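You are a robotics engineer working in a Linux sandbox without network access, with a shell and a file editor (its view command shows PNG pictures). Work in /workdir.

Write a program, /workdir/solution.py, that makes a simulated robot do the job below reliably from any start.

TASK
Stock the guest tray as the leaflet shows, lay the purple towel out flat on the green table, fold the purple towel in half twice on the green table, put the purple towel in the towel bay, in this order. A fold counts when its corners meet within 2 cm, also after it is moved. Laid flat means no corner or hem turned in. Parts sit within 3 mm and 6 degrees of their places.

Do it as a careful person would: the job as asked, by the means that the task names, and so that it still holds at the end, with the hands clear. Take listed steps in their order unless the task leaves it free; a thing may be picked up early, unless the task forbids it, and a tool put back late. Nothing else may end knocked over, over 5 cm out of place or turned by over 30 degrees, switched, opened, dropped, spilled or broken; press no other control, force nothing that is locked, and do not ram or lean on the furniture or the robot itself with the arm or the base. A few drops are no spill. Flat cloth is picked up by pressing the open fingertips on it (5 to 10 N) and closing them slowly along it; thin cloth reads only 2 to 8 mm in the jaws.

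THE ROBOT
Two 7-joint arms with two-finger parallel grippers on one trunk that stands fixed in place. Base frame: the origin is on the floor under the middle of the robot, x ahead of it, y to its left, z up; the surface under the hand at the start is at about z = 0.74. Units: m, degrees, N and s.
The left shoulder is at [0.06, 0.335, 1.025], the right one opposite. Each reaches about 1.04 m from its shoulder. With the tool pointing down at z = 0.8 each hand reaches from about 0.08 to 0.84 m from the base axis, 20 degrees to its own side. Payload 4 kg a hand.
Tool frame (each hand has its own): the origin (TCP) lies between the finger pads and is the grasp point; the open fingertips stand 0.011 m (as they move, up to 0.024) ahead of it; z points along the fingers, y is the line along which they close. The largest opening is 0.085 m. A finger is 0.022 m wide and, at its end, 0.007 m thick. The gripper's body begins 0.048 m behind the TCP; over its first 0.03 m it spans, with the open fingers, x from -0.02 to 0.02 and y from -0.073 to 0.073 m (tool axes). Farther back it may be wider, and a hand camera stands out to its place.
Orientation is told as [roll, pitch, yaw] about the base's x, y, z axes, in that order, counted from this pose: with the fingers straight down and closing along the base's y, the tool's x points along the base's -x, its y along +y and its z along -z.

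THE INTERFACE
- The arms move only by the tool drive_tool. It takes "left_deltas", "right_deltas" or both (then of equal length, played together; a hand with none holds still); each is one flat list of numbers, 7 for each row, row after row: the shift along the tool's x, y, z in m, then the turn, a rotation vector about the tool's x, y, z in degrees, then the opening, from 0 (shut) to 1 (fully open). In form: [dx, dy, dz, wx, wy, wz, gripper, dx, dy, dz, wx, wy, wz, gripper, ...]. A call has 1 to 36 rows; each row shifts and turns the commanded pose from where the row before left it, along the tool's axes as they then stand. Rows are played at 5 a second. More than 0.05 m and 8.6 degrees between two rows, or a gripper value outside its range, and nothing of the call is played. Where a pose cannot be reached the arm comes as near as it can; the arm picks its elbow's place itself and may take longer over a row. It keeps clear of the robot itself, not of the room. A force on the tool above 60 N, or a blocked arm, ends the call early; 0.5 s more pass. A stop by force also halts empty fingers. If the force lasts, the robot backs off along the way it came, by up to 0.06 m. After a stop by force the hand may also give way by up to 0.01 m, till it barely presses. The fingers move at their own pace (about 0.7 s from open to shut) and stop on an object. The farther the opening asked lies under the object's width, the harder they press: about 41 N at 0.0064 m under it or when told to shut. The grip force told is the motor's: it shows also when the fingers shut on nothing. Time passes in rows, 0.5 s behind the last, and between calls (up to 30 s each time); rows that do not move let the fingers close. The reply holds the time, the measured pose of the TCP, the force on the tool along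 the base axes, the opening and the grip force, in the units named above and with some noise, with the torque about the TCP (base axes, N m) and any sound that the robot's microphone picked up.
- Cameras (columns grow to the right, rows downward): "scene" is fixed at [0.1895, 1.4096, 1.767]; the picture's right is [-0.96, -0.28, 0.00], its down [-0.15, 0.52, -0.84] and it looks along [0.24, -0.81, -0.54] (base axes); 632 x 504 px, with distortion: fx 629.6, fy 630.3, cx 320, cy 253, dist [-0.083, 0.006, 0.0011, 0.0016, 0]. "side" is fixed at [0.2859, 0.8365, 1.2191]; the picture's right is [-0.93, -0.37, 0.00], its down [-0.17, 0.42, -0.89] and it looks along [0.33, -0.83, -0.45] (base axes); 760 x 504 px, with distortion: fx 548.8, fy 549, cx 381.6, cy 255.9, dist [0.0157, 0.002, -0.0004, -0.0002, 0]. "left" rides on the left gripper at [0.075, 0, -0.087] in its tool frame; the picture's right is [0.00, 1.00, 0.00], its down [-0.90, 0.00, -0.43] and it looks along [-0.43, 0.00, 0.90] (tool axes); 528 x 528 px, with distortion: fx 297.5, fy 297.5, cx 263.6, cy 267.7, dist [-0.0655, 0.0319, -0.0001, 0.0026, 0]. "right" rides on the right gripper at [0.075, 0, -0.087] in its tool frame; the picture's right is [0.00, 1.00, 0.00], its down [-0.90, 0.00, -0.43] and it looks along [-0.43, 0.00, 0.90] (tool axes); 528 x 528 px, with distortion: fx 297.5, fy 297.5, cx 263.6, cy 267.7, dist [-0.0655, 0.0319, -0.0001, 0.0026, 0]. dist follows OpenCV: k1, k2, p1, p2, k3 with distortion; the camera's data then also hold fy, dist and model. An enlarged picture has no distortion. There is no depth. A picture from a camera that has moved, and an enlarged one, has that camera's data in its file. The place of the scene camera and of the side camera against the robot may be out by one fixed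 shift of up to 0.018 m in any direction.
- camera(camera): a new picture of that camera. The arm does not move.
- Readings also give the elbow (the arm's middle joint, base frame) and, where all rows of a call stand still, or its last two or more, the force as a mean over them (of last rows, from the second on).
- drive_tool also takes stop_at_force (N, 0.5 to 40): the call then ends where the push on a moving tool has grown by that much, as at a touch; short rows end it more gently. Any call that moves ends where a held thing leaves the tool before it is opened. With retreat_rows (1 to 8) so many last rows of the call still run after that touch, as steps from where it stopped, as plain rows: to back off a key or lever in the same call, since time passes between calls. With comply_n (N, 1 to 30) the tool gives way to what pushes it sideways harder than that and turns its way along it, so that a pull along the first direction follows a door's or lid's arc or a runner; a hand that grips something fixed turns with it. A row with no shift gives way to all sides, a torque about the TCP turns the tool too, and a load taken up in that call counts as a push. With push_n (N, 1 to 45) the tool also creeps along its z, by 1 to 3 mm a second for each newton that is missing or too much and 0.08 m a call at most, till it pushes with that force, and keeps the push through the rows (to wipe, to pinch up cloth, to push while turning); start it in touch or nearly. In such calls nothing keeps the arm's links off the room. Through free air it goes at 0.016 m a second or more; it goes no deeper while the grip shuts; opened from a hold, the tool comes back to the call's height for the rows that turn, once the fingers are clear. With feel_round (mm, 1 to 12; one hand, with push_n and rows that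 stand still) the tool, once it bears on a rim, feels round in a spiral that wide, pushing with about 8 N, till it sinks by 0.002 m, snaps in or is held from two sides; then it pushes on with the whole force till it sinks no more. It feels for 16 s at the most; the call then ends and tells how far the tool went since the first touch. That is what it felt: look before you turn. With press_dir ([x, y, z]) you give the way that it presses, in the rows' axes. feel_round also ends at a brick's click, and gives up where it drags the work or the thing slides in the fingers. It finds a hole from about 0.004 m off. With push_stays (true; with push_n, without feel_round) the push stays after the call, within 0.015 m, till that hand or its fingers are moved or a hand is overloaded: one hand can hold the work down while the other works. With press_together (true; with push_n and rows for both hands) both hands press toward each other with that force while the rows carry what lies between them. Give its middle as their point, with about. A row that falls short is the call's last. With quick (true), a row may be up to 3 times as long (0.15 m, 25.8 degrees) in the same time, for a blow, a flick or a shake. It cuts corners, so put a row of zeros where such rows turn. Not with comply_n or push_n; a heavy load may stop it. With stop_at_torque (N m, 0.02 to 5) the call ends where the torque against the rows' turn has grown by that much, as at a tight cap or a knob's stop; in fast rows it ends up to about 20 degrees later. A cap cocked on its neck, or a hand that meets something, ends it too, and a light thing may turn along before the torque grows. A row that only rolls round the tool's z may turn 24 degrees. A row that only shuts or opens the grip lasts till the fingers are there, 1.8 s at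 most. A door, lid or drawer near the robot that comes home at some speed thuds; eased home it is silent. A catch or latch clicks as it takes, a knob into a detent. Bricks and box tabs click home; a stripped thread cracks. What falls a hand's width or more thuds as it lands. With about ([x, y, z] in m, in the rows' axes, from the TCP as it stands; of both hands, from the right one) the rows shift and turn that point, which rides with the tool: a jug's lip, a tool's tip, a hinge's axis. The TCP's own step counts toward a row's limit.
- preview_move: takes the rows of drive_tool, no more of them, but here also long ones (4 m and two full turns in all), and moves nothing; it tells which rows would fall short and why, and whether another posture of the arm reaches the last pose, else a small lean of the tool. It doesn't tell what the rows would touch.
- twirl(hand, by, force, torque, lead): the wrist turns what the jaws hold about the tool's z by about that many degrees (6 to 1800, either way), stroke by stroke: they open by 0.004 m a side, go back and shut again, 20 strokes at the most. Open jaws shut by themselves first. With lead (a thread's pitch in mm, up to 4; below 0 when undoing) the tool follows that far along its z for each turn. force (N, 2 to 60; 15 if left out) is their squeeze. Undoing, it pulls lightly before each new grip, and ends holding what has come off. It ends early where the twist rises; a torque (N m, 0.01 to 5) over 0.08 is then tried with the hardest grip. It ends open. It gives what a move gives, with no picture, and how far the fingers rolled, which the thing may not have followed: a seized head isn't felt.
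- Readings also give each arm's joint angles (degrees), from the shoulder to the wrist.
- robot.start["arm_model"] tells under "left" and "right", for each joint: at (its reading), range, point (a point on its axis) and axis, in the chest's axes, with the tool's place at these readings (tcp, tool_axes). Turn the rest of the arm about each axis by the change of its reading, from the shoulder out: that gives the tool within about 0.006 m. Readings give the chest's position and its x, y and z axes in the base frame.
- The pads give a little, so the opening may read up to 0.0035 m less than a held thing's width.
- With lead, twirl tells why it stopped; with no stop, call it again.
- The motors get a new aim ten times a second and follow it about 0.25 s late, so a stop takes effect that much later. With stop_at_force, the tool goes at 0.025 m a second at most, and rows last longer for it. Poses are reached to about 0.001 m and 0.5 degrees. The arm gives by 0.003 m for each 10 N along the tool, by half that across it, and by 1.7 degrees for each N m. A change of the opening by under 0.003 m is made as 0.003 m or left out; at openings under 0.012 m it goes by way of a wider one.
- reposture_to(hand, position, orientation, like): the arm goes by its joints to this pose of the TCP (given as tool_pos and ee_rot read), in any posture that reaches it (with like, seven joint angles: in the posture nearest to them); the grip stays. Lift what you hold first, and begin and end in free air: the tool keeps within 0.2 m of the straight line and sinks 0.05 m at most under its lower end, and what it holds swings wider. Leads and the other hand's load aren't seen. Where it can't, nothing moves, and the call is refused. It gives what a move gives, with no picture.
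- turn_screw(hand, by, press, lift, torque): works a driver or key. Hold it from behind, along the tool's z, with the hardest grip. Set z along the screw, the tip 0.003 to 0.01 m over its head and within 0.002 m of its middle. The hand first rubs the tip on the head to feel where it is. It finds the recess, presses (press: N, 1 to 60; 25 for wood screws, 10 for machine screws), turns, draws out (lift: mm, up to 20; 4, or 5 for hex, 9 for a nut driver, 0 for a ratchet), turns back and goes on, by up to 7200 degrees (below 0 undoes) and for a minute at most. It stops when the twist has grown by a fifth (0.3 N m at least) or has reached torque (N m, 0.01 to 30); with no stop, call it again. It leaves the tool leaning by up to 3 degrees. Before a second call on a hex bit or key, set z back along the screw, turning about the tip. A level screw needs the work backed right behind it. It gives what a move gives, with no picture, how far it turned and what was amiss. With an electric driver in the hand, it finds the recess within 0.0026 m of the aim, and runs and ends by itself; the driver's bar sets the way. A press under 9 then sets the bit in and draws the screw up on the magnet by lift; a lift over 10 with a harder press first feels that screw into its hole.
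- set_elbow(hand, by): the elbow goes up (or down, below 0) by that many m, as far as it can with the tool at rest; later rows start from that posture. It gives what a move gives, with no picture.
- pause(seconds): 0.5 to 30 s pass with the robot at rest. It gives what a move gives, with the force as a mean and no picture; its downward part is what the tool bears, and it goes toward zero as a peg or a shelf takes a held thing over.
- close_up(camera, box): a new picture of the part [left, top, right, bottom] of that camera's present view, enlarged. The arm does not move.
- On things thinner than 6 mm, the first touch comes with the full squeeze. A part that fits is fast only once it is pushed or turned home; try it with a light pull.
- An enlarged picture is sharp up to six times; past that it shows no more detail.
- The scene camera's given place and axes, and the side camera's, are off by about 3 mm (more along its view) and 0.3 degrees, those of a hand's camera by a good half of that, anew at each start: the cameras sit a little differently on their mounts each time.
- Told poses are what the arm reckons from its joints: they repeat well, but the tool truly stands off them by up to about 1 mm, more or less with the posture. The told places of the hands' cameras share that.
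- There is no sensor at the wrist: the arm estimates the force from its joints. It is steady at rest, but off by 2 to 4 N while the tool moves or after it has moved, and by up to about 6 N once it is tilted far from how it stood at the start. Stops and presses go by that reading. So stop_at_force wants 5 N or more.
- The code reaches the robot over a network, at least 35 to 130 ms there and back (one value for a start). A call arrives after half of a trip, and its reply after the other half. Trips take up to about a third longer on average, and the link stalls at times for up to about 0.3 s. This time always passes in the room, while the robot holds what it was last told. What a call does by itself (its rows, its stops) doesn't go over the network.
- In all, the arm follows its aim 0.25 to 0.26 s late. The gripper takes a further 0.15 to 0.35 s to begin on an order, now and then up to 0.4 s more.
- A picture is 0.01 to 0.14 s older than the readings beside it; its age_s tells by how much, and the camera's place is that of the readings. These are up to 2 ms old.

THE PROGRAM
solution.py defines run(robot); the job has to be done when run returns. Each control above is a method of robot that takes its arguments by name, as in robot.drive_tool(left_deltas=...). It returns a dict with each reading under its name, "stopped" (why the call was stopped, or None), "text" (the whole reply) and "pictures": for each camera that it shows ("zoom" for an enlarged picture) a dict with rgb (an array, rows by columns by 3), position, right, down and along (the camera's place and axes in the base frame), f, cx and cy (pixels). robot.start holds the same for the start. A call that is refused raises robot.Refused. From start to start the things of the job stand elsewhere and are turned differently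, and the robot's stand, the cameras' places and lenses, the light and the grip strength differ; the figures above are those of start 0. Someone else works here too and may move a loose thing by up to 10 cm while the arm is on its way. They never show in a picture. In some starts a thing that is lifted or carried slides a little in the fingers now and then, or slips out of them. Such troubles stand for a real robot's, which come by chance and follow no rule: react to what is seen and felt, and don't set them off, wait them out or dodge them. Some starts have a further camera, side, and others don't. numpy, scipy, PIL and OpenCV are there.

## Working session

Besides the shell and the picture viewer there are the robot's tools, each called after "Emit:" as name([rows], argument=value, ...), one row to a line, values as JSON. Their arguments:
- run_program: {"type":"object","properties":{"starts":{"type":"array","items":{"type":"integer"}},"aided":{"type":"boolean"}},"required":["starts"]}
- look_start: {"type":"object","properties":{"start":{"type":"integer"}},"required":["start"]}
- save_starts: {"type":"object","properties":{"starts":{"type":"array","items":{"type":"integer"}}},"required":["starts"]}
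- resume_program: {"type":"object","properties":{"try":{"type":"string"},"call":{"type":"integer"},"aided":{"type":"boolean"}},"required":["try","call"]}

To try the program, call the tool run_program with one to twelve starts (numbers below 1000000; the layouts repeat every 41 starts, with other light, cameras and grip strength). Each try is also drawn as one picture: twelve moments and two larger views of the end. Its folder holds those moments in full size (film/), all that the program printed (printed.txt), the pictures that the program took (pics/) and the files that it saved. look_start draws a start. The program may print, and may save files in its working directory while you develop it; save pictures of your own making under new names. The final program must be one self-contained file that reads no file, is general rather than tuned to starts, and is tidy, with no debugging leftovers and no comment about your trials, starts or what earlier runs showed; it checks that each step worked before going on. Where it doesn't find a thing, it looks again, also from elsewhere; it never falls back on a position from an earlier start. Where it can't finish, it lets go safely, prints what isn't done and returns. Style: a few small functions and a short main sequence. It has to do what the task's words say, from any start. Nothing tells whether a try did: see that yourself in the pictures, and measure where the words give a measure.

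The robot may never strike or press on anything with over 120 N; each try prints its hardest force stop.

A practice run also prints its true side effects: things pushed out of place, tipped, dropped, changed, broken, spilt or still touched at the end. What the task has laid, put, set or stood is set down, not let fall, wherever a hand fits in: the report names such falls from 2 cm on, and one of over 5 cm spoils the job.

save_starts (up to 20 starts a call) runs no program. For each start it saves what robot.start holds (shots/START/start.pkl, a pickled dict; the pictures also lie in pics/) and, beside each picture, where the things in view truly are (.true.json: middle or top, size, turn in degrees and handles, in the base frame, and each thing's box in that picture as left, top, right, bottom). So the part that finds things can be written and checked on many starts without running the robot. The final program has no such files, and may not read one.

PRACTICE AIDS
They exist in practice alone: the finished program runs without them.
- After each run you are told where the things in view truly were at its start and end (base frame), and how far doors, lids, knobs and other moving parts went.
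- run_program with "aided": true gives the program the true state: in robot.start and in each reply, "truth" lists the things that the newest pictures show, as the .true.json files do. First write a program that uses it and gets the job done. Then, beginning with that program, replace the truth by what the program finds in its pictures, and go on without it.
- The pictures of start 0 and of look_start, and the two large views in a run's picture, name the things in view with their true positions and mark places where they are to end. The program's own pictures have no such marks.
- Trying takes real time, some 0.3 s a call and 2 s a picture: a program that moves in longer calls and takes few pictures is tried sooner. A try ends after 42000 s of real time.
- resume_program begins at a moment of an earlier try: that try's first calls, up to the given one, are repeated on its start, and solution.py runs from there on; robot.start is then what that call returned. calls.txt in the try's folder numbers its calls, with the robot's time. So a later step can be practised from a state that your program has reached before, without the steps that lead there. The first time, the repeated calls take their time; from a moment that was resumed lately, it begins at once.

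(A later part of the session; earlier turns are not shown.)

Emit:
run_program(starts=[24,15,10,2,3,7,27], aided=true)

```text
start 24: the program ran to its end; ended at 664 s after 376 calls; force stops 0; side effects: none; picture: runs/036_start24/film.png
truly, at the start (base frame, m): guest tray middle [0.671, -0.319, 0.753], turned -96.0 degrees; green rinsing cup middle [0.656, 0.382, 0.784], turned -88.0 degrees; green cup lid middle [0.566, 0.379, 0.761], turned -88.0 degrees; shampoo bottle middle [0.74, 0.269, 0.79], turned -88.0 degrees; body wash bottle middle [0.67, 0.267, 0.79], turned -88.0 degrees; white soap dish middle [0.454, 0.365, 0.754], turned 130.0 degrees; yellow soap bar middle [0.487, 0.259, 0.759], turned 75.0 degrees; toothbrush box middle [0.741, 0.404, 0.827], turned -88.0 degrees; toothbrush box middle [0.742, 0.344, 0.827], turned -88.0 degrees; purple towel middle [0.626, 0.012, 0.754], its own corners [[0.787, 0.085, 0.743], [0.571, 0.213, 0.744], [0.476, -0.063, 0.743], [0.645, -0.178, 0.758]], 63% lying open; green table top [0.82, 0.0, 0.74], turned -90.0 degrees; towel bay top [0.601, -0.311, 0.745], turned -96.0 degrees; grey parts board middle [0.623, 0.326, 0.753], turned -88.0 degrees
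truly, at the end (base frame, m): guest tray middle [0.671, -0.319, 0.753], turned -96.0 degrees; green rinsing cup middle [0.812, -0.271, 0.791], turned -76.0 degrees; green cup lid middle [0.812, -0.271, 0.836], turned -89.0 degrees; shampoo bottle middle [0.735, -0.34, 0.788], turned -97.0 degrees; body wash bottle middle [0.728, -0.402, 0.788], turned -101.0 degrees; white soap dish middle [0.744, -0.268, 0.769], turned 83.0 degrees; yellow soap bar middle [0.742, -0.268, 0.776], turned 84.0 degrees; toothbrush box middle [0.804, -0.406, 0.825], turned -96.0 degrees; toothbrush box middle [0.81, -0.346, 0.825], turned -96.0 degrees; purple towel middle [0.602, -0.313, 0.758], its own corners [[0.518, -0.381, 0.758], [0.516, -0.375, 0.767], [0.512, -0.372, 0.748], [0.523, -0.383, 0.753]], 28% lying open; green table top [0.82, 0.0, 0.74], turned -90.0 degrees; towel bay top [0.601, -0.311, 0.745], turned -96.0 degrees; grey parts board middle [0.623, 0.326, 0.753], turned -88.0 degrees
truly, parts that move: brown carton left bottom flap turns from 90 (shut) to 0 (open) degrees: 0 at the start, 0 to 0 on the way, 0 at the end; brown carton front bottom flap turns from 90 (shut) to 0 (open) degrees: 0 at the start, 0 to 0 on the way, 0 at the end; brown carton back bottom flap turns from 90 (shut) to 0 (open) degrees: 0 at the start, 0 to 0 on the way, 0 at the end; brown carton right bottom flap turns from 90 (shut) to 0 (open) degrees: -0 at the start, -0 to -0 on the way, -0 at the end
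Trouble: the cup is no longer where it was
Trouble: stopped in row 5 (left hand): the held thing left the tool; the commanded pose is now the measured one

start 15: the program ran to its end; ended at 813 s after 437 calls; force stops 0; side effects: none; picture: runs/036_start15/film.png
truly, at the start (base frame, m): guest tray middle [0.744, -0.578, 0.753], turned 39.0 degrees; green rinsing cup middle [0.608, 0.287, 0.784], turned -90.0 degrees; green cup lid middle [0.518, 0.288, 0.761], turned -90.0 degrees; shampoo bottle middle [0.687, 0.171, 0.79], turned -90.0 degrees; body wash bottle middle [0.617, 0.172, 0.79], turned -90.0 degrees; white soap dish middle [0.407, 0.177, 0.754], turned 158.0 degrees; yellow soap bar middle [0.432, 0.306, 0.759], turned -104.0 degrees; toothbrush box middle [0.693, 0.306, 0.827], turned -90.0 degrees; toothbrush box middle [0.692, 0.246, 0.827], turned -90.0 degrees; purple towel middle [0.582, -0.121, 0.754], its own corners [[0.709, 0.002, 0.743], [0.462, 0.048, 0.744], [0.468, -0.244, 0.743], [0.666, -0.294, 0.758]], 62% lying open; green table top [0.77, -0.1, 0.74], turned -90.0 degrees; towel bay top [0.788, -0.633, 0.745], turned 39.0 degrees
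truly, at the end (base frame, m): guest tray middle [0.745, -0.578, 0.753], turned 39.0 degrees; green rinsing cup middle [0.612, -0.512, 0.791], turned -94.0 degrees; green cup lid middle [0.612, -0.512, 0.836], turned -102.0 degrees; shampoo bottle middle [0.715, -0.519, 0.788], turned 38.0 degrees; body wash bottle middle [0.763, -0.479, 0.788], turned 38.0 degrees; white soap dish middle [0.658, -0.564, 0.769], turned 39.0 degrees; yellow soap bar middle [0.659, -0.564, 0.776], turned -141.0 degrees; toothbrush box middle [0.665, -0.46, 0.825], turned -141.0 degrees; toothbrush box middle [0.712, -0.423, 0.825], turned -141.0 degrees; purple towel middle [0.798, -0.638, 0.76], its own corners [[0.765, -0.738, 0.759], [0.752, -0.731, 0.78], [0.764, -0.732, 0.748], [0.769, -0.741, 0.751]], 26% lying open; green table top [0.77, -0.1, 0.74], turned -90.0 degrees; towel bay top [0.788, -0.633, 0.745], turned 39.0 degrees; grey parts board middle [0.572, 0.232, 0.753], turned -90.0 degrees
Trouble: the right hand fell short
Trouble: the right hand fell short
Trouble: the right hand fell short
Trouble: the right hand fell short
Trouble: the right hand fell short
Stopped (too many attempts). Not done: put the towel in the bay; see the towel lie in the bay

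start 10: the program ran to its end; ended at 598 s after 330 calls; force stops 0; side effects: none; picture: runs/036_start10/film.png
truly, at the start (base frame, m): guest tray middle [0.731, -0.587, 0.753], turned 29.0 degrees; green rinsing cup middle [0.409, 0.241, 0.784], turned 68.0 degrees; green cup lid middle [0.501, 0.226, 0.761], turned -89.0 degrees; shampoo bottle middle [0.674, 0.116, 0.79], turned -89.0 degrees; body wash bottle middle [0.604, 0.114, 0.79], turned -89.0 degrees; white soap dish middle [0.42, 0.127, 0.756], turned -46.0 degrees; yellow soap bar middle [0.524, 0.127, 0.759], turned -89.0 degrees; toothbrush box middle [0.675, 0.251, 0.827], turned -89.0 degrees; toothbrush box middle [0.677, 0.191, 0.827], turned -89.0 degrees; purple towel middle [0.646, -0.116, 0.754], its own corners [[0.778, 0.001, 0.743], [0.534, 0.058, 0.744], [0.526, -0.233, 0.743], [0.722, -0.293, 0.758]], 63% lying open; green table top [0.77, -0.15, 0.74], turned -90.0 degrees; towel bay top [0.765, -0.649, 0.745], turned 29.0 degrees; grey parts board middle [0.557, 0.173, 0.753], turned -89.0 degrees
truly, at the end (base frame, m): guest tray middle [0.731, -0.587, 0.753], turned 29.0 degrees; green rinsing cup middle [0.612, -0.5, 0.791], turned 14.0 degrees; green cup lid middle [0.613, -0.5, 0.836], turned -86.0 degrees; shampoo bottle middle [0.712, -0.523, 0.788], turned -55.0 degrees; body wash bottle middle [0.765, -0.494, 0.788], turned -60.0 degrees; white soap dish middle [0.649, -0.558, 0.769], turned -151.0 degrees; yellow soap bar middle [0.65, -0.558, 0.776], turned -152.0 degrees; toothbrush box middle [0.726, -0.429, 0.825], turned -151.0 degrees; toothbrush box middle [0.673, -0.457, 0.825], turned -151.0 degrees; purple towel middle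 [0.769, -0.656, 0.76], its own corners [[0.734, -0.752, 0.754], [0.712, -0.747, 0.775], [0.727, -0.754, 0.748], [0.726, -0.748, 0.753]], 26% lying open; green table top [0.77, -0.15, 0.74], turned -90.0 degrees; towel bay top [0.765, -0.649, 0.745], turned 29.0 degrees; grey parts board middle [0.557, 0.173, 0.753], turned -89.0 degrees
Trouble: stopped in row 7 (left hand): the held thing left the tool; the commanded pose is now the measured one
Trouble: stopped in row 7 (left hand): the held thing left the tool; the commanded pose is now the measured one

start 2: the program ran to its end; ended at 714 s after 375 calls; force stops 0; side effects: none; picture: runs/036_start2/film.png
truly, at the start (base frame, m): guest tray middle [0.523, -0.495, 0.753], turned -97.0 degrees; green rinsing cup middle [0.317, 0.295, 0.784], turned -155.0 degrees; green cup lid middle [0.405, 0.251, 0.761], turned -93.0 degrees; shampoo bottle middle [0.569, 0.128, 0.79], turned -93.0 degrees; body wash bottle middle [0.499, 0.132, 0.79], turned -93.0 degrees; white soap dish middle [0.34, 0.154, 0.756], turned -93.0 degrees; yellow soap bar middle [0.42, 0.15, 0.759], turned -93.0 degrees; toothbrush box middle [0.58, 0.263, 0.827], turned -93.0 degrees; toothbrush box middle [0.578, 0.203, 0.827], turned -93.0 degrees; purple towel middle [0.531, -0.154, 0.754], its own corners [[0.681, -0.061, 0.743], [0.449, 0.036, 0.744], [0.393, -0.25, 0.743], [0.577, -0.341, 0.758]], 63% lying open; green table top [0.67, -0.15, 0.74], turned -90.0 degrees; towel bay top [0.453, -0.487, 0.745], turned -97.0 degrees; grey parts board middle [0.457, 0.194, 0.753], turned -93.0 degrees
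truly, at the end (base frame, m): guest tray middle [0.523, -0.495, 0.753], turned -97.0 degrees; green rinsing cup middle [0.664, -0.449, 0.791], turned -145.0 degrees; green cup lid middle [0.664, -0.449, 0.836], turned -105.0 degrees; shampoo bottle middle [0.587, -0.517, 0.788], turned -95.0 degrees; body wash bottle middle [0.579, -0.579, 0.788], turned -97.0 degrees; white soap dish middle [0.596, -0.445, 0.769], turned -97.0 degrees; yellow soap bar middle [0.594, -0.446, 0.776], turned -97.0 degrees; toothbrush box middle [0.655, -0.583, 0.825], turned -97.0 degrees; toothbrush box middle [0.662, -0.524, 0.825], turned -97.0 degrees; purple towel middle [0.454, -0.492, 0.757], its own corners [[0.363, -0.555, 0.758], [0.36, -0.544, 0.767], [0.367, -0.551, 0.748], [0.37, -0.554, 0.753]], 27% lying open; green table top [0.67, -0.15, 0.74], turned -90.0 degrees; towel bay top [0.453, -0.487, 0.745], turned -97.0 degrees; grey parts board middle [0.457, 0.194, 0.753], turned -93.0 degrees
Trouble: the towel does not lie flat

start 3: the program ran to its end; ended at 541 s after 294 calls; force stops 0; side effects: none; picture: runs/036_start3/film.png
truly, at the start (base frame, m): guest tray middle [0.574, -0.545, 0.753], turned -109.0 degrees; green rinsing cup middle [0.505, 0.255, 0.784], turned -90.0 degrees; green cup lid middle [0.304, 0.27, 0.758], turned 15.0 degrees; shampoo bottle middle [0.585, 0.14, 0.79], turned -90.0 degrees; body wash bottle middle [0.515, 0.14, 0.79], turned -90.0 degrees; white soap dish middle [0.3, 0.095, 0.754], turned 1.0 degrees; yellow soap bar middle [0.435, 0.155, 0.759], turned -90.0 degrees; toothbrush box middle [0.59, 0.275, 0.827], turned -90.0 degrees; toothbrush box middle [0.59, 0.215, 0.827], turned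 -90.0 degrees; purple towel middle [0.488, -0.156, 0.754], its own corners [[0.626, -0.046, 0.743], [0.385, 0.024, 0.744], [0.362, -0.267, 0.743], [0.555, -0.336, 0.758]], 62% lying open; green table top [0.67, -0.15, 0.74], turned -90.0 degrees; towel bay top [0.507, -0.522, 0.745], turned -109.0 degrees; grey parts board middle [0.47, 0.2, 0.753], turned -90.0 degrees; leaflet middle [0.837, -0.137, 0.873], turned -91.0 degrees
truly, at the end (base frame, m): guest tray middle [0.574, -0.545, 0.753], turned -109.0 degrees; green rinsing cup middle [0.721, -0.529, 0.791], turned -74.0 degrees; green cup lid middle [0.721, -0.529, 0.836], turned 10.0 degrees; shampoo bottle middle [0.631, -0.579, 0.788], turned 164.0 degrees; body wash bottle middle [0.612, -0.638, 0.788], turned 155.0 degrees; white soap dish middle [0.656, -0.511, 0.769], turned 71.0 degrees; yellow soap bar middle [0.654, -0.511, 0.776], turned -109.0 degrees; toothbrush box middle [0.704, -0.602, 0.825], turned -109.0 degrees; toothbrush box middle [0.684, -0.658, 0.825], turned -109.0 degrees; purple towel middle [0.507, -0.524, 0.757], its own corners [[0.406, -0.571, 0.756], [0.406, -0.557, 0.766], [0.413, -0.557, 0.748], [0.408, -0.564, 0.753]], 27% lying open; green table top [0.67, -0.15, 0.74], turned -90.0 degrees; towel bay top [0.507, -0.522, 0.745], turned -109.0 degrees; grey parts board middle [0.47, 0.2, 0.753], turned -90.0 degrees

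start 7: the program ran to its end; ended at 1037 s after 571 calls; force stops 0; side effects: none; picture: runs/036_start7/film.png
truly, at the start (base frame, m): guest tray middle [0.641, -0.508, 0.753], turned -83.0 degrees; green rinsing cup middle [0.601, 0.313, 0.784], turned -91.0 degrees; green cup lid middle [0.413, 0.34, 0.76], turned 119.0 degrees; shampoo bottle middle [0.68, 0.197, 0.79], turned -91.0 degrees; body wash bottle middle [0.61, 0.198, 0.79], turned -91.0 degrees; white soap dish middle [0.411, 0.223, 0.755], turned 164.0 degrees; yellow soap bar middle [0.53, 0.214, 0.759], turned -91.0 degrees; toothbrush box middle [0.687, 0.332, 0.827], turned -91.0 degrees; toothbrush box middle [0.686, 0.272, 0.827], turned -91.0 degrees; purple towel middle [0.634, -0.106, 0.754], its own corners [[0.732, 0.041, 0.743], [0.481, 0.035, 0.744], [0.547, -0.25, 0.743], [0.752, -0.257, 0.758]], 61% lying open; green table top [0.77, -0.1, 0.74], turned -90.0 degrees; towel bay top [0.572, -0.516, 0.745], turned -83.0 degrees; grey parts board middle [0.566, 0.258, 0.753], turned -91.0 degrees
truly, at the end (base frame, m): guest tray middle [0.641, -0.507, 0.753], turned -83.0 degrees; green rinsing cup middle [0.767, -0.429, 0.791], turned -89.0 degrees; green cup lid middle [0.768, -0.43, 0.836], turned 107.0 degrees; shampoo bottle middle [0.707, -0.513, 0.788], turned 98.0 degrees; body wash bottle middle [0.716, -0.574, 0.788], turned -81.0 degrees; white soap dish middle [0.7, -0.441, 0.769], turned 97.0 degrees; yellow soap bar middle [0.699, -0.441, 0.776], turned -83.0 degrees; toothbrush box middle [0.79, -0.562, 0.825], turned -83.0 degrees; toothbrush box middle [0.783, -0.501, 0.825], turned -83.0 degrees; purple towel middle [0.572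, -0.512, 0.757], its own corners [[0.505, -0.586, 0.759], [0.496, -0.584, 0.766], [0.508, -0.599, 0.748], [0.515, -0.61, 0.755]], 29% lying open; green table top [0.77, -0.1, 0.74], turned -90.0 degrees; towel bay top [0.571, -0.516, 0.745], turned -83.0 degrees; grey parts board middle [0.566, 0.258, 0.753], turned -91.0 degrees
truly, parts that move: brown carton left bottom flap turns from 90 (shut) to 0 (open) degrees: 0 at the start, 0 to 0 on the way, 0 at the end; brown carton front bottom flap turns from 90 (shut) to 0 (open) degrees: 0 at the start, 0 to 0 on the way, 0 at the end; brown carton back bottom flap turns from 90 (shut) to 0 (open) degrees: 0 at the start, 0 to 0 on the way, 0 at the end
Trouble: the cup is no longer where it was
Trouble: stopped in row 29 (left hand): the held thing left the tool; the commanded pose is now the measured one
Trouble: the soap does not sit in its place
Trouble: the fingers missed the soap
Trouble: the fingers missed the soap
Trouble: the soap lies otherwise than it seemed
Trouble: the soap lies otherwise than it seemed
Trouble: the right hand fell short
Trouble: something is in the way of the shampoo
Trouble: stopped in row 9 (left hand): the held thing left the tool; the commanded pose is now the measured one

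start 27: the program ran to its end; ended at 336 s after 190 calls; force stops 0; side effects: none; picture: runs/036_start27/film.png
truly, at the start (base frame, m): guest tray middle [0.469, -0.39, 0.753], turned -104.0 degrees; green rinsing cup middle [0.283, 0.397, 0.784], turned 32.0 degrees; green cup lid middle [0.365, 0.355, 0.761], turned -90.0 degrees; shampoo bottle middle [0.535, 0.24, 0.79], turned -90.0 degrees; body wash bottle middle [0.465, 0.24, 0.79], turned -90.0 degrees; white soap dish middle [0.278, 0.238, 0.756], turned -40.0 degrees; yellow soap bar middle [0.385, 0.255, 0.759], turned -90.0 degrees; toothbrush box middle [0.54, 0.375, 0.827], turned -90.0 degrees; toothbrush box middle [0.54, 0.315, 0.827], turned -90.0 degrees; purple towel middle [0.461, -0.049, 0.754], its own corners [[0.597, 0.065, 0.743], [0.353, 0.128, 0.744], [0.338, -0.163, 0.743], [0.533, -0.227, 0.758]], 63% lying open; green table top [0.62, -0.05, 0.74], turned -90.0 degrees; towel bay top [0.401, -0.374, 0.745], turned -104.0 degrees; grey parts board middle [0.42, 0.3, 0.753], turned -90.0 degrees
truly, at the end (base frame, m): guest tray middle [0.469, -0.39, 0.753], turned -104.0 degrees; green rinsing cup middle [0.615, -0.362, 0.791], turned 46.0 degrees; green cup lid middle [0.615, -0.362, 0.836], turned -86.0 degrees; shampoo bottle middle [0.535, 0.24, 0.79], turned -90.0 degrees; body wash bottle middle [0.465, 0.24, 0.79], turned -90.0 degrees; white soap dish middle [0.278, 0.238, 0.756], turned -40.0 degrees; yellow soap bar middle [0.385, 0.255, 0.759], turned -90.0 degrees; toothbrush box middle [0.463, 0.375, 0.767], turned -90.0 degrees; toothbrush box middle [0.604, -0.436, 0.825], turned -104.0 degrees; purple towel middle [0.461,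 -0.049, 0.754], its own corners [[0.597, 0.065, 0.743], [0.353, 0.128, 0.744], [0.338, -0.163, 0.743], [0.533, -0.227, 0.758]], 63% lying open; green table top [0.62, -0.05, 0.74], turned -90.0 degrees; towel bay top [0.401, -0.374, 0.745], turned -104.0 degrees; grey parts board middle [0.42, 0.3, 0.753], turned -90.0 degrees
Trouble: stopped in row 22 (left hand): the held thing left the tool; the commanded pose is now the measured one
Trouble: the cup lies otherwise than it seemed
Trouble: stopped in row 13 (left hand): the arm was blocked (forearm on something outside); the commanded pose is now the measured one
Trouble: stopped in row 9 (left hand): the held thing left the tool; the commanded pose is now the measured one
Trouble: the right hand fell short
Trouble: the right hand fell short
Trouble: the right hand fell short
Trouble: the right hand fell short
Trouble: the right hand fell short
Stopped (too many attempts). Not done: seat the toothbrush box; seat the soap dish; seat the soap; seat the shampoo; seat the body wash; lay the towel flat and fold it; fold the towel again; put the towel in the bay; see the towel lie in the bay
```

```bash
cd /workdir; grep -nE "Trouble|stopped|GAVE|TRUTH|lowered|relay|\] seat |set down|elbow|->" runs/036_start27/log.txt | cut -c1-260
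```

```text
12:[12 10 78] relay cup left 0.96 [296.  28. 740.] yaw 0.0 tilt 0.0 grip [ 3.2 -3.2 70.6] yaw -45.0 tilt 165.0
16:[18 36 116] stopped: stopped in row 22 (left hand): the held thing left the tool; the commanded pose is now the measured one []
17:[18 36 116] Trouble: Trouble('stopped in row 22 (left hand): the held thing left the tool; the commanded pose is now the measured one')
18:[19 37 120] TRUTH moved green rinsing cup [0.229, 0.055, 0.768] 64.0 91
29:[30 48 165] relay cup left 5.7 [310.8 -68.5 768. ] yaw 120.0 tilt 90.0 grip [-7.8 -2.1 37.5] yaw -165.0 tilt 90.0
32:[32 59 180] Trouble: Trouble('the cup lies otherwise than it seemed')
41:[44 72 225] relay cup left 5.58 [310.8 -72.5 768. ] yaw 120.0 tilt 90.0 grip [-8.5  0.  29.5] yaw 0.0 tilt 75.0
48:[54 98 284] set down -0.7 [-0.6, 1.9, 3.2]
49:[56 103 295] relay cup left 6.07 [288.  68. 740.] yaw 180.0 tilt 0.0 grip [-8.2 -2.2 45.5] yaw 15.0 tilt 105.0
53:[64 130 359] stopped: stopped in row 13 (left hand): the arm was blocked (forearm on something outside); the commanded pose is now the measured one []
54:[64 130 359] Trouble: Trouble('stopped in row 13 (left hand): the arm was blocked (forearm on something outside); the commanded pose is now the measured one')
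55:[65 133 366] stopped: stopped in row 8 (left hand): the arm was blocked (forearm on something outside); the commanded pose is now the measured one []
56:[66 135 374] stopped: stopped in row 9 (left hand): the arm was blocked (forearm on something outside); the commanded pose is now the measured one []
57:[67 136 378] TRUTH moved green rinsing cup [0.305, 0.072, 0.777] 44.0 0
68:[78 145 414] seat cup 0.48 grip [ 0.   0.  70.4] yaw 150.0 tilt 180.0
81:[90 172 480] lowered cup -0.4 [-0.1  0.5  0.4] r[-0.1 -0.   0.4] [1.6, -2.3, 1.7] [-21.0, 49.9, -33.0, 79.6, 28.9, 59.0, 133.1]
84:[96 176 494] relay lid left 0.24 [292.  28. 740.] yaw 0.0 tilt 0.0 grip [ 0.   0.  39.1] yaw -150.0 tilt 180.0
85:[97 179 500] elbow left 0.13 [-49.0, 53.6, -79.8, 116.3, 52.8, 73.4, 101.2]
86:[98 182 505]    -> [-21.1, 26.6, -25.4, 117.1, 16.6, 48.6, 141.6]
92:[106 197 547] set down -0.1 [1.1, 3.4, 0.4]
93:[108 202 559] seat lid 0.71 grip [ 0.   0.  39.1] yaw 150.0 tilt 180.0
105:[120 225 620] lowered lid -1.2 [-0.2  0.1  1.2] r[-0.1  0.1  0.1] [-0.7, -1.5, 1.7] [-21.5, 48.2, -34.1, 76.5, 27.2, 63.8, 135.1]
108:[126 229 632] relay toothbrush box left 0.14 [292.  28. 740.] yaw 75.0 tilt 0.0 grip [  0.    0.  149.4] yaw 180.0 tilt 180.0
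114:[135 248 679] set down 0.0 [-0.8, 1.3, 1.1]
115:[137 253 689] seat toothbrush box 0.5 grip [  0.   0. 149.] yaw 90.0 tilt 180.0
127:[149 274 741] lowered toothbrush box 20.5 [ -0.6  -1.  -20.5] r[ 0.3 -0.2  0.1] [-0.6, -1.3, 0.4] [-30.6, 45.0, -38.4, 73.2, 27.7, 71.2, 157.6]
133:[154 282 763] lowered toothbrush box 0.5 [-0.6  0.2 -0.5] r[ 0.2 -0.2  0. ] [0.1, -2.4, 1.1] [-30.5, 46.4, -37.9, 74.7, 28.4, 68.6, 157.0]
136:[160 286 779] relay toothbrush box left 0.11 [292.  28. 740.] yaw 90.0 tilt 0.0 grip [  0.    0.  149.4] yaw 180.0 tilt 180.0
140:[166 297 804] stopped: stopped in row 9 (left hand): the held thing left the tool; the commanded pose is now the measured one []
141:[166 297 804] Trouble: Trouble('stopped in row 9 (left hand): the held thing left the tool; the commanded pose is now the measured one')
150:[178 308 856] relay toothbrush box right 4.65 [296.  28. 740.] yaw -90.0 tilt 0.0 grip [  0.   15.4 132. ] yaw 90.0 tilt 135.0
151:[179 323 869] stopped: the right hand fell short ['right hand out of reach, approached as far as the arm can: row 19 (row 19: the arm would meet the other arm; short by 0.011 m and 2.0 degrees)']
152:[179 323 869] Trouble: Trouble('the right hand fell short')
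153:[181 327 877] stopped: the right hand fell short ['right hand out of reach, approached as far as the arm can: row 2 (row 2: the arm would meet the other arm; short by 0.017 m and 0.0 degrees)']
154:[181 327 877] Trouble: Trouble('the right hand fell short')
155:[183 329 880] stopped: the right hand fell short ['right hand out of reach, approached as far as the arm can: row 1 (row 1: the arm would meet the other arm; short by 0.008 m and 0.0 degrees)']
156:[183 329 880] Trouble: Trouble('the right hand fell short')
157:[185 331 884] stopped: the right hand fell short ['right hand out of reach, approached as far as the arm can: row 1 (row 1: the arm would meet the other arm; short by 0.017 m and 0.0 degrees)']
158:[185 331 884] Trouble: Trouble('the right hand fell short')
159:[187 333 888] stopped: the right hand fell short ['right hand out of reach, approached as far as the arm can: row 1 (row 1: the arm would meet the other arm; short by 0.017 m and 0.0 degrees)']
160:[187 333 888] Trouble: Trouble('the right hand fell short')
161:[190 336 895] stopped: the right hand fell short ['right hand out of reach, approached as far as the arm can: row 1 (row 1: the arm would meet the other arm; short by 0.017 m and 0.0 degrees)']
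```

View /workdir/runs/036_start27/film.png

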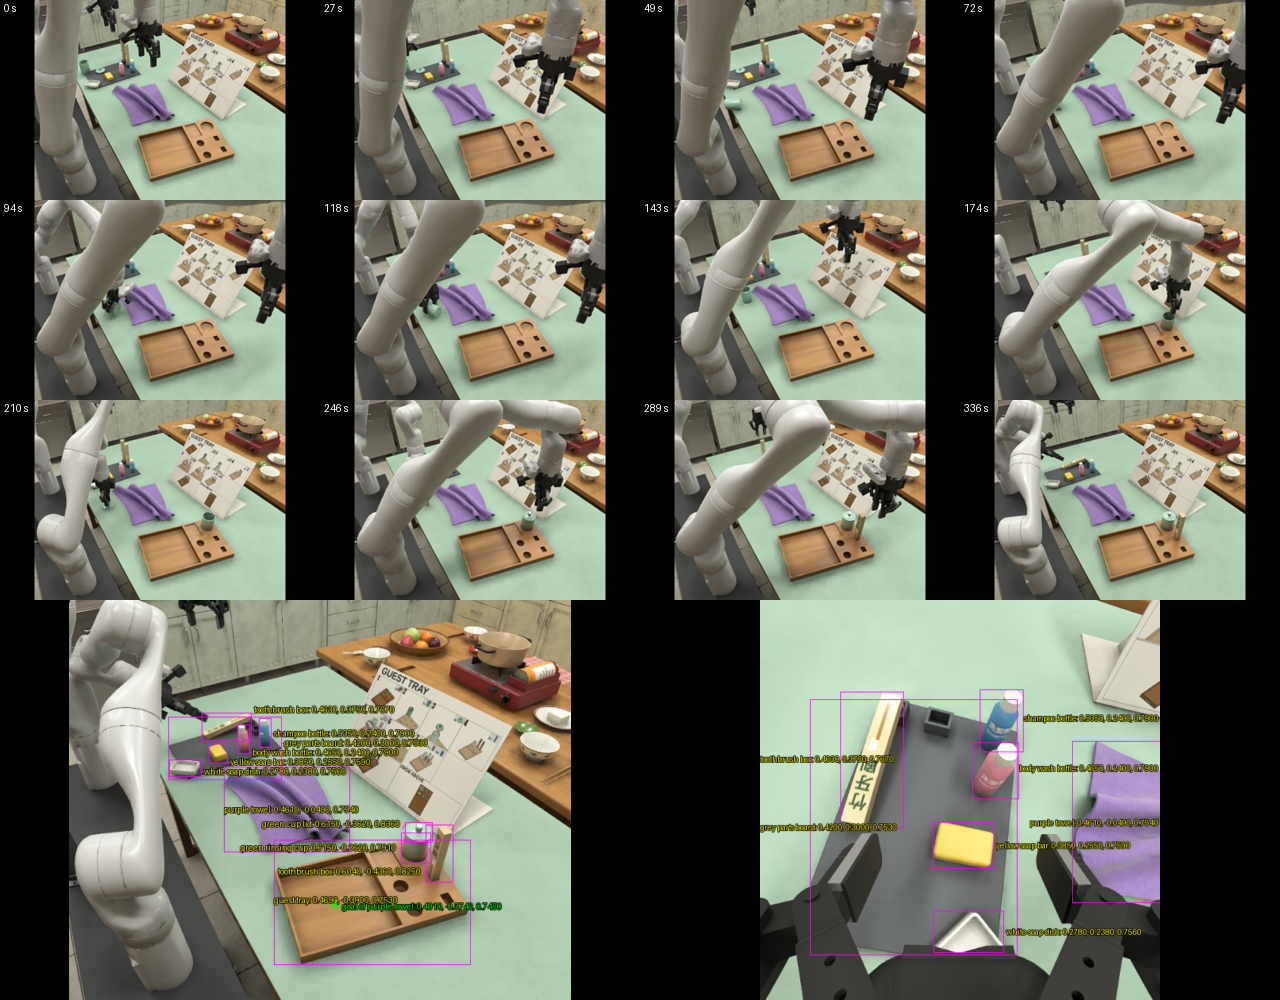

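```bash
cd /workdir && grep -nE "Trouble|stopped|TRUTH|lowered soap|relay (soap|sham)|\] seat (soap|sham)|set down|elbow|->|check soap|label|update (soap|sham)|close (soap|sham)|grip soap|SLID" runs/036_start7/log.txt | cut -c1-220 | sed -n 1,110p
```

```text
7:[11 10 48] update soap dish 0.84 [413.6 222.1 745.7] yaw 163.6 tilt 10.6
8:[11 10 48] update soap 0.95 [532.  213.6 746.8] yaw 89.6 tilt 3.9
9:[11 10 48] update shampoo 0.74 [678.7 197.5 747.1] yaw 1.0 tilt 1.7
13:[13 22 80] TRUTH moved green rinsing cup [0.543, 0.296, 0.784] -91.0 0
16:[14 22 82] Trouble: Trouble('the cup is no longer where it was')
23:[25 33 116] update soap dish 0.85 [413.5 222.  746.1] yaw 163.8 tilt 10.2
24:[25 33 116] update soap 0.95 [531.2 213.6 747.3] yaw 89.6 tilt 0.7
25:[25 33 116] update shampoo 0.77 [681.6 196.7 748.2] yaw 0.4 tilt 1.1
32:[32 51 164] stopped: stopped in row 29 (left hand): the held thing left the tool; the commanded pose is now the measured one []
33:[32 51 164] Trouble: Trouble('stopped in row 29 (left hand): the held thing left the tool; the commanded pose is now the measured one')
34:[33 53 168] TRUTH moved green rinsing cup [0.474, -0.152, 0.777] -75.0 0
40:[43 62 195] update soap dish 0.84 [413.2 222.3 745.3] yaw 163.5 tilt 10.9
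41:[43 62 195] update soap 0.84 [530.3 212.2 748. ] yaw 89.8 tilt 4.7
42:[43 62 196] update shampoo 0.77 [680.7 196.8 748.7] yaw -2.3 tilt 0.6
68:[75 132 382] set down 1.0 [-1.3, -0.5, 0.8]
90:[106 197 554] set down 0.0 [-0.8, 0.3, 0.8]
129:[148 270 765] SLID
130:[150 273 775] set down -2.6 [0.2, 0.9, -0.2]
140:[162 300 847] SLID
176:[196 339 995] update soap dish 0.87 [411.5 220.6 745.9] yaw 162.0 tilt 7.7
177:[196 339 996] relay soap dish left 0.76 [ 468. -136.  740.] yaw 165.0 tilt 0.0 grip [ 0.   0.  23.1] yaw 90.0 tilt 180.0
178:[198 343 1003] close soap dish 0.92 [412.5 222.6 745.2] yaw 164.2 tilt 8.8
180:[200 347 1015] close soap dish 0.9 [412.8 222.7 745.1] yaw 163.9 tilt 9.1
182:[203 353 1028] grip soap dish 0.05 0.05 16.8 [ 0.6 -0.5 -0.5] r[-0.2  0.1 -0.3] [21.0, 37.2, 3.4, 114.6, 0.1, 34.5, -3.0]
185:[207 362 1058] set down -1.8 [-1.7, -0.3, -0.3]
186:[209 369 1071] seat soap dish 4.36 grip [ 0.   3.5 24. ] yaw 90.0 tilt 165.0
187:[211 372 1079] close soap dish 0.86 [ 468.5 -136.5  739.3] yaw 164.8 tilt 1.0
189:[214 378 1091] grip soap dish 0.074 0.074 17.2 [-0.3 -0.7 -1.1] r[-0.3 -0.1  0.2] [10.5, 40.3, -7.5, 114.5, -25.3, 19.6, -97.6]
192:[216 383 1109] SLID
199:[221 389 1128] lowered soap dish -1.1 [-0.1  0.8  1.2] r[-0.1 -0.  -0.1] [0.7, 1.0, 1.7] [-1.6, 51.8, 20.3, 80.0, -34.4, 39.6, -135.2]
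200:[226 393 1139] check soap dish 0.89 [-2, 6, -17] 0.3 one view [-3, 6, -18] 0.3 TRUE err [-0.2 -0.3 -0.7] yaw 97.0 tilt 0 z 0.769
201:[227 393 1141] update soap 0.93 [532.4 213.9 746.4] yaw 90.0 tilt 3.1
202:[227 393 1142] relay soap left 0.15 [460. -96. 740.] yaw 90.0 tilt 0.0 grip [ 0.   0.  33.1] yaw 90.0 tilt 180.0
203:[231 406 1170] close soap 0.98 [531.2 213.6 745.2] yaw 89.5 tilt 0.6
205:[234 412 1183] grip soap 0.062 0.062 17.8 [-0.2 -0.4 -1.5] r[0.2 0.  0.3] [-10.6, 50.5, -40.3, 96.9, 41.5, 48.6, 132.8]
208:[238 421 1217] set down -0.0 [-0.5, -0.9, -1.3]
209:[240 427 1230] seat soap 3.57 grip [ 0.   0.  33.1] yaw -90.0 tilt 180.0
210:[242 431 1241] close soap 0.97 [459.3 -95.4 737.8] yaw 89.9 tilt 4.3
212:[245 437 1255] grip soap 0.062 0.062 17.3 [ 0.   0.3 -0.4] r[-0.2 -0.3  0.1] [24.6, 42.5, -8.5, 101.8, 9.6, 36.7, -38.3]
221:[252 450 1302] lowered soap 0.1 [ 0.7 -0.2 -0.1] r[-0.2  0.1 -0.2] [1.3, 0.6, 0.8] [-14.0, 60.9, -11.0, 53.3, 10.7, 67.0, 11.7]
222:[257 454 1315] check soap 0.93 [71, 41, 111] 0.3 one view [94, 12, 170] 0.9 TRUE err [ 6.8  4.2 11.1] yaw -83.0 tilt 0 z 0.776
223:[257 454 1315] Trouble: Trouble('the soap does not sit in its place')
226:[268 468 1357] update soap 0.83 [ 697.4 -437.5  774.9] yaw 99.4 tilt 2.8
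227:[268 468 1357] update shampoo 0.77 [681.6 196.2 748.5] yaw -2.8 tilt 1.0
229:[269 468 1363] seat soap 3.66 grip [ 0.   0.  33.1] yaw -90.0 tilt 180.0
230:[271 474 1375] close soap 0.93 [ 704.  -438.4  775.9] yaw 97.9 tilt 5.9
232:[275 481 1391] Trouble: Trouble('the fingers missed the soap')
235:[286 494 1425] update soap 0.85 [ 689.3 -439.5  777.2] yaw 97.7 tilt 20.4
236:[286 494 1426] update shampoo 0.74 [677.6 198.1 748. ] yaw -1.8 tilt 2.2
238:[287 494 1431] relay soap right 1.12 [460. -96. 740.] yaw 75.0 tilt 0.0 grip [ 0.   4.2 33.7] yaw -90.0 tilt 165.0
239:[289 501 1443] close soap 0.86 [ 698.6 -440.2  777.5] yaw 97.3 tilt 34.1
241:[293 508 1465] Trouble: Trouble('the fingers missed the soap')
244:[304 521 1506] update soap 0.87 [ 694.3 -438.5  770.6] yaw 97.6 tilt 20.2
245:[304 521 1506] update shampoo 0.76 [681.5 196.7 748.3] yaw -1.6 tilt 1.0
247:[305 521 1512] relay soap right 1.73 [ 468. -132.  740.] yaw 75.0 tilt 0.0 grip [ 0.   4.2 33.7] yaw -90.0 tilt 165.0
248:[307 527 1524] close soap 0.73 [ 697.4 -437.1  769.9] yaw 94.9 tilt 27.8
250:[307 527 1524] Trouble: Trouble('the soap lies otherwise than it seemed')
253:[318 542 1562] update soap 0.88 [ 694.3 -438.9  769.6] yaw 96.4 tilt 21.0
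254:[318 542 1562] update shampoo 0.77 [680.9 196.9 748.1] yaw -4.3 tilt 0.5
256:[319 542 1568] relay soap right 2.11 [ 468. -132.  740.] yaw 75.0 tilt 0.0 grip [ 0.   4.2 33.7] yaw -90.0 tilt 165.0
257:[321 548 1578] close soap 0.71 [ 698.1 -436.4  769.6] yaw 93.7 tilt 24.6
259:[321 548 1578] Trouble: Trouble('the soap lies otherwise than it seemed')
262:[332 562 1614] update soap 0.87 [ 694.1 -439.6  770.8] yaw 94.6 tilt 22.3
263:[332 562 1614] update shampoo 0.77 [680.4 196.8 748.2] yaw -5.6 tilt 0.3
265:[333 562 1619] relay soap right 2.35 [460. -96. 740.] yaw 75.0 tilt 0.0 grip [ 0.   4.2 33.7] yaw -90.0 tilt 165.0
266:[335 569 1630] close soap 0.67 [ 695.3 -437.   771.9] yaw 94.1 tilt 35.0
268:[338 575 1644] grip soap 0.062 0.0633 17.5 [-0.5 -0.1 -0.4] r[-0.   0.1 -0. ] [-17.1, 67.6, -20.8, 39.3, 15.7, 80.6, 8.8]
271:[340 582 1667] SLID
272:[342 584 1675] set down 5.8 [1.5, 0.1, 1.3]
273:[343 586 1679] seat soap 3.36 grip [ 0.   0.  33.1] yaw -90.0 tilt 180.0
274:[345 588 1684] close soap 0.97 [453.1 -92.6 738. ] yaw 78.0 tilt 4.3
276:[348 594 1697] grip soap 0.062 0.062 17.0 [ 0.2  0.6 -0.5] r[-0.2  0.4 -0.4] [22.1, 42.6, -13.6, 103.0, 16.3, 36.3, -56.9]
285:[355 607 1738] lowered soap 0.3 [ 0.7  0.2 -0.3] r[-0.2  0.1  0. ] [1.0, 0.2, 2.3] [-17.7, 61.5, -20.2, 54.1, 19.3, 66.8, 7.0]
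286:[360 611 1751] check soap 0.92 [-19, 6, -10] 0.4 one view [88, 28, 155] 0.9 TRUE err [-1.2  0.1 -1. ] yaw -83.0 tilt 0 z 0.776
287:[361 611 1754] relay shampoo left 0.03 [460. -96. 740.] yaw 0.0 tilt 0.0 grip [ 0.   0.  72.4] yaw -135.0 tilt 180.0
288:[364 619 1771] close shampoo 0.88 [680.2 196.4 748. ] yaw -4.4 tilt 0.3
293:[371 635 1817] set down 0.1 [-0.3, 0.2, -0.1]
294:[375 648 1847] close shampoo 0.85 [460.7 -97.1 740. ] yaw 1.7 tilt 0.2
296:[375 648 1847] label [460.7 -96.8 740. ] yaw -85.0 tilt 0.0 TRUE err [-0.3  0.2  0. ] yaw -85.0 tilt 0 z 0.783
297:[375 648 1848] seat shampoo 1.81 grip [ 0.   0.  72.4] yaw -90.0 tilt 180.0
298:[377 658 1873] elbow right 0.126 [-9.4, 57.4, -77.5, 96.0, 58.1, 76.3, 106.5]
299:[378 661 1879]    -> [16.6, 33.3, -20.7, 96.9, 14.4, 52.3, 142.4]
300:[379 661 1880] close shampoo 0.88 [459.8 -96.5 740.1] yaw -82.9 tilt 0.1
303:[383 673 1915] stopped: the right hand fell short ['right hand out of reach, approached as far as the arm can: row 26 (row 26: joint 7 at its end (1 is at the shoulder); short by 0.019 m and 0.0 degrees)']
304:[383 673 1915] Trouble: Trouble('the right hand fell short')
305:[384 674 1919] stopped: the right hand fell short ['right hand out of reach, approached as far as the arm can: row 2 (row 2: joint 7 at its end (1 is at the shoulder); short by 0.009 m and 0.0 degrees)']
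309:[396 688 1963] update shampoo 0.62 [ 698.9 -496.7  833.9] yaw -1.8 tilt 178.3
310:[397 688 1969] relay shampoo right 8.4 [464. -69. 755.] yaw 0.0 tilt 90.0 grip [-3.8 14.  19.6] yaw -75.0 tilt 45.0
311:[398 695 1977] elbow right 0.081 [-51.1, 82.1, -72.9, 33.6, 26.8, 88.7, 94.6]
312:[399 698 1984]    -> [-40.9, 71.2, -11.3, 34.6, -31.3, 90.0, 114.1]
313:[400 698 1985] close shampoo 0.72 [ 701.  -493.5  838.3] yaw -6.0 tilt 174.5
318:[405 711 2019] SLID
319:[407 715 2030] set down -0.2 [2.3, -2.0, 1.0]
320:[408 716 2034] relay shampoo left 4.5 [448.  92. 740.] yaw 60.0 tilt 0.0 grip [-18.2   0.   51.7] yaw -0.0 tilt 105.0
321:[411 724 2052] close shampoo 0.68 [461.1 -58.4 750.2] yaw -96.4 tilt 83.9
326:[418 740 2092] set down 15.0 [-1.7, -1.9, -1.4]
327:[418 740 2092] Trouble: Trouble('something is in the way of the shampoo')
330:[423 752 2134] set down 14.9 [-1.0, -1.7, 1.1]
334:[435 765 2173] update shampoo 0.69 [ 468.9 -106.3  746.7] yaw 0.4 tilt 0.3
335:[438 774 2192] close shampoo 0.6 [ 469.9 -100.3  748.7] yaw -0.7 tilt 6.8
337:[438 774 2192] label [ 469.9 -100.3  748.7] yaw 138.6 tilt 6.8 TRUE err [0.8 1.6 8.4] yaw 43.0 tilt 180 z 0.783
338:[440 779 2202] close shampoo 0.61 [ 466.9 -106.4  749.2] yaw 142.5 tilt 2.3
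340:[440 779 2202] label [ 464.9 -105.9  740. ] yaw -88.6 tilt 0.0 TRUE err [-4.1  1.1 -0. ] yaw 43.0 tilt 180 z 0.783
341:[441 784 2210] elbow right 0.044 [-2.7, 42.3, -51.7, 96.4, 37.2, 60.2, 90.2]
342:[442 786 2214]    -> [15.9, 33.1, -19.2, 97.1, 12.9, 52.1, 111.1]
343:[443 786 2216] close shampoo 0.6 [ 472.2 -107.5  745.5] yaw -85.2 tilt 2.4
345:[443 786 2216] label [ 470.4 -107.2  745.5] yaw 61.4 tilt 0.0 TRUE err [ 1.4 -0.2  5.5] yaw 43.0 tilt 180 z 0.783
346:[445 793 2229] close shampoo 0.6 [ 467.1 -100.1  746.8] yaw 58.6 tilt 6.6
348:[445 793 2229] label [ 467.1 -100.1  746.8] yaw -138.8 tilt 6.6 TRUE err [-1.9  1.9  6.5] yaw 43.0 tilt 180 z 0.783
349:[445 793 2230] seat shampoo 1.57 grip [ 0.   0.  72.4] yaw -90.0 tilt 180.0
```

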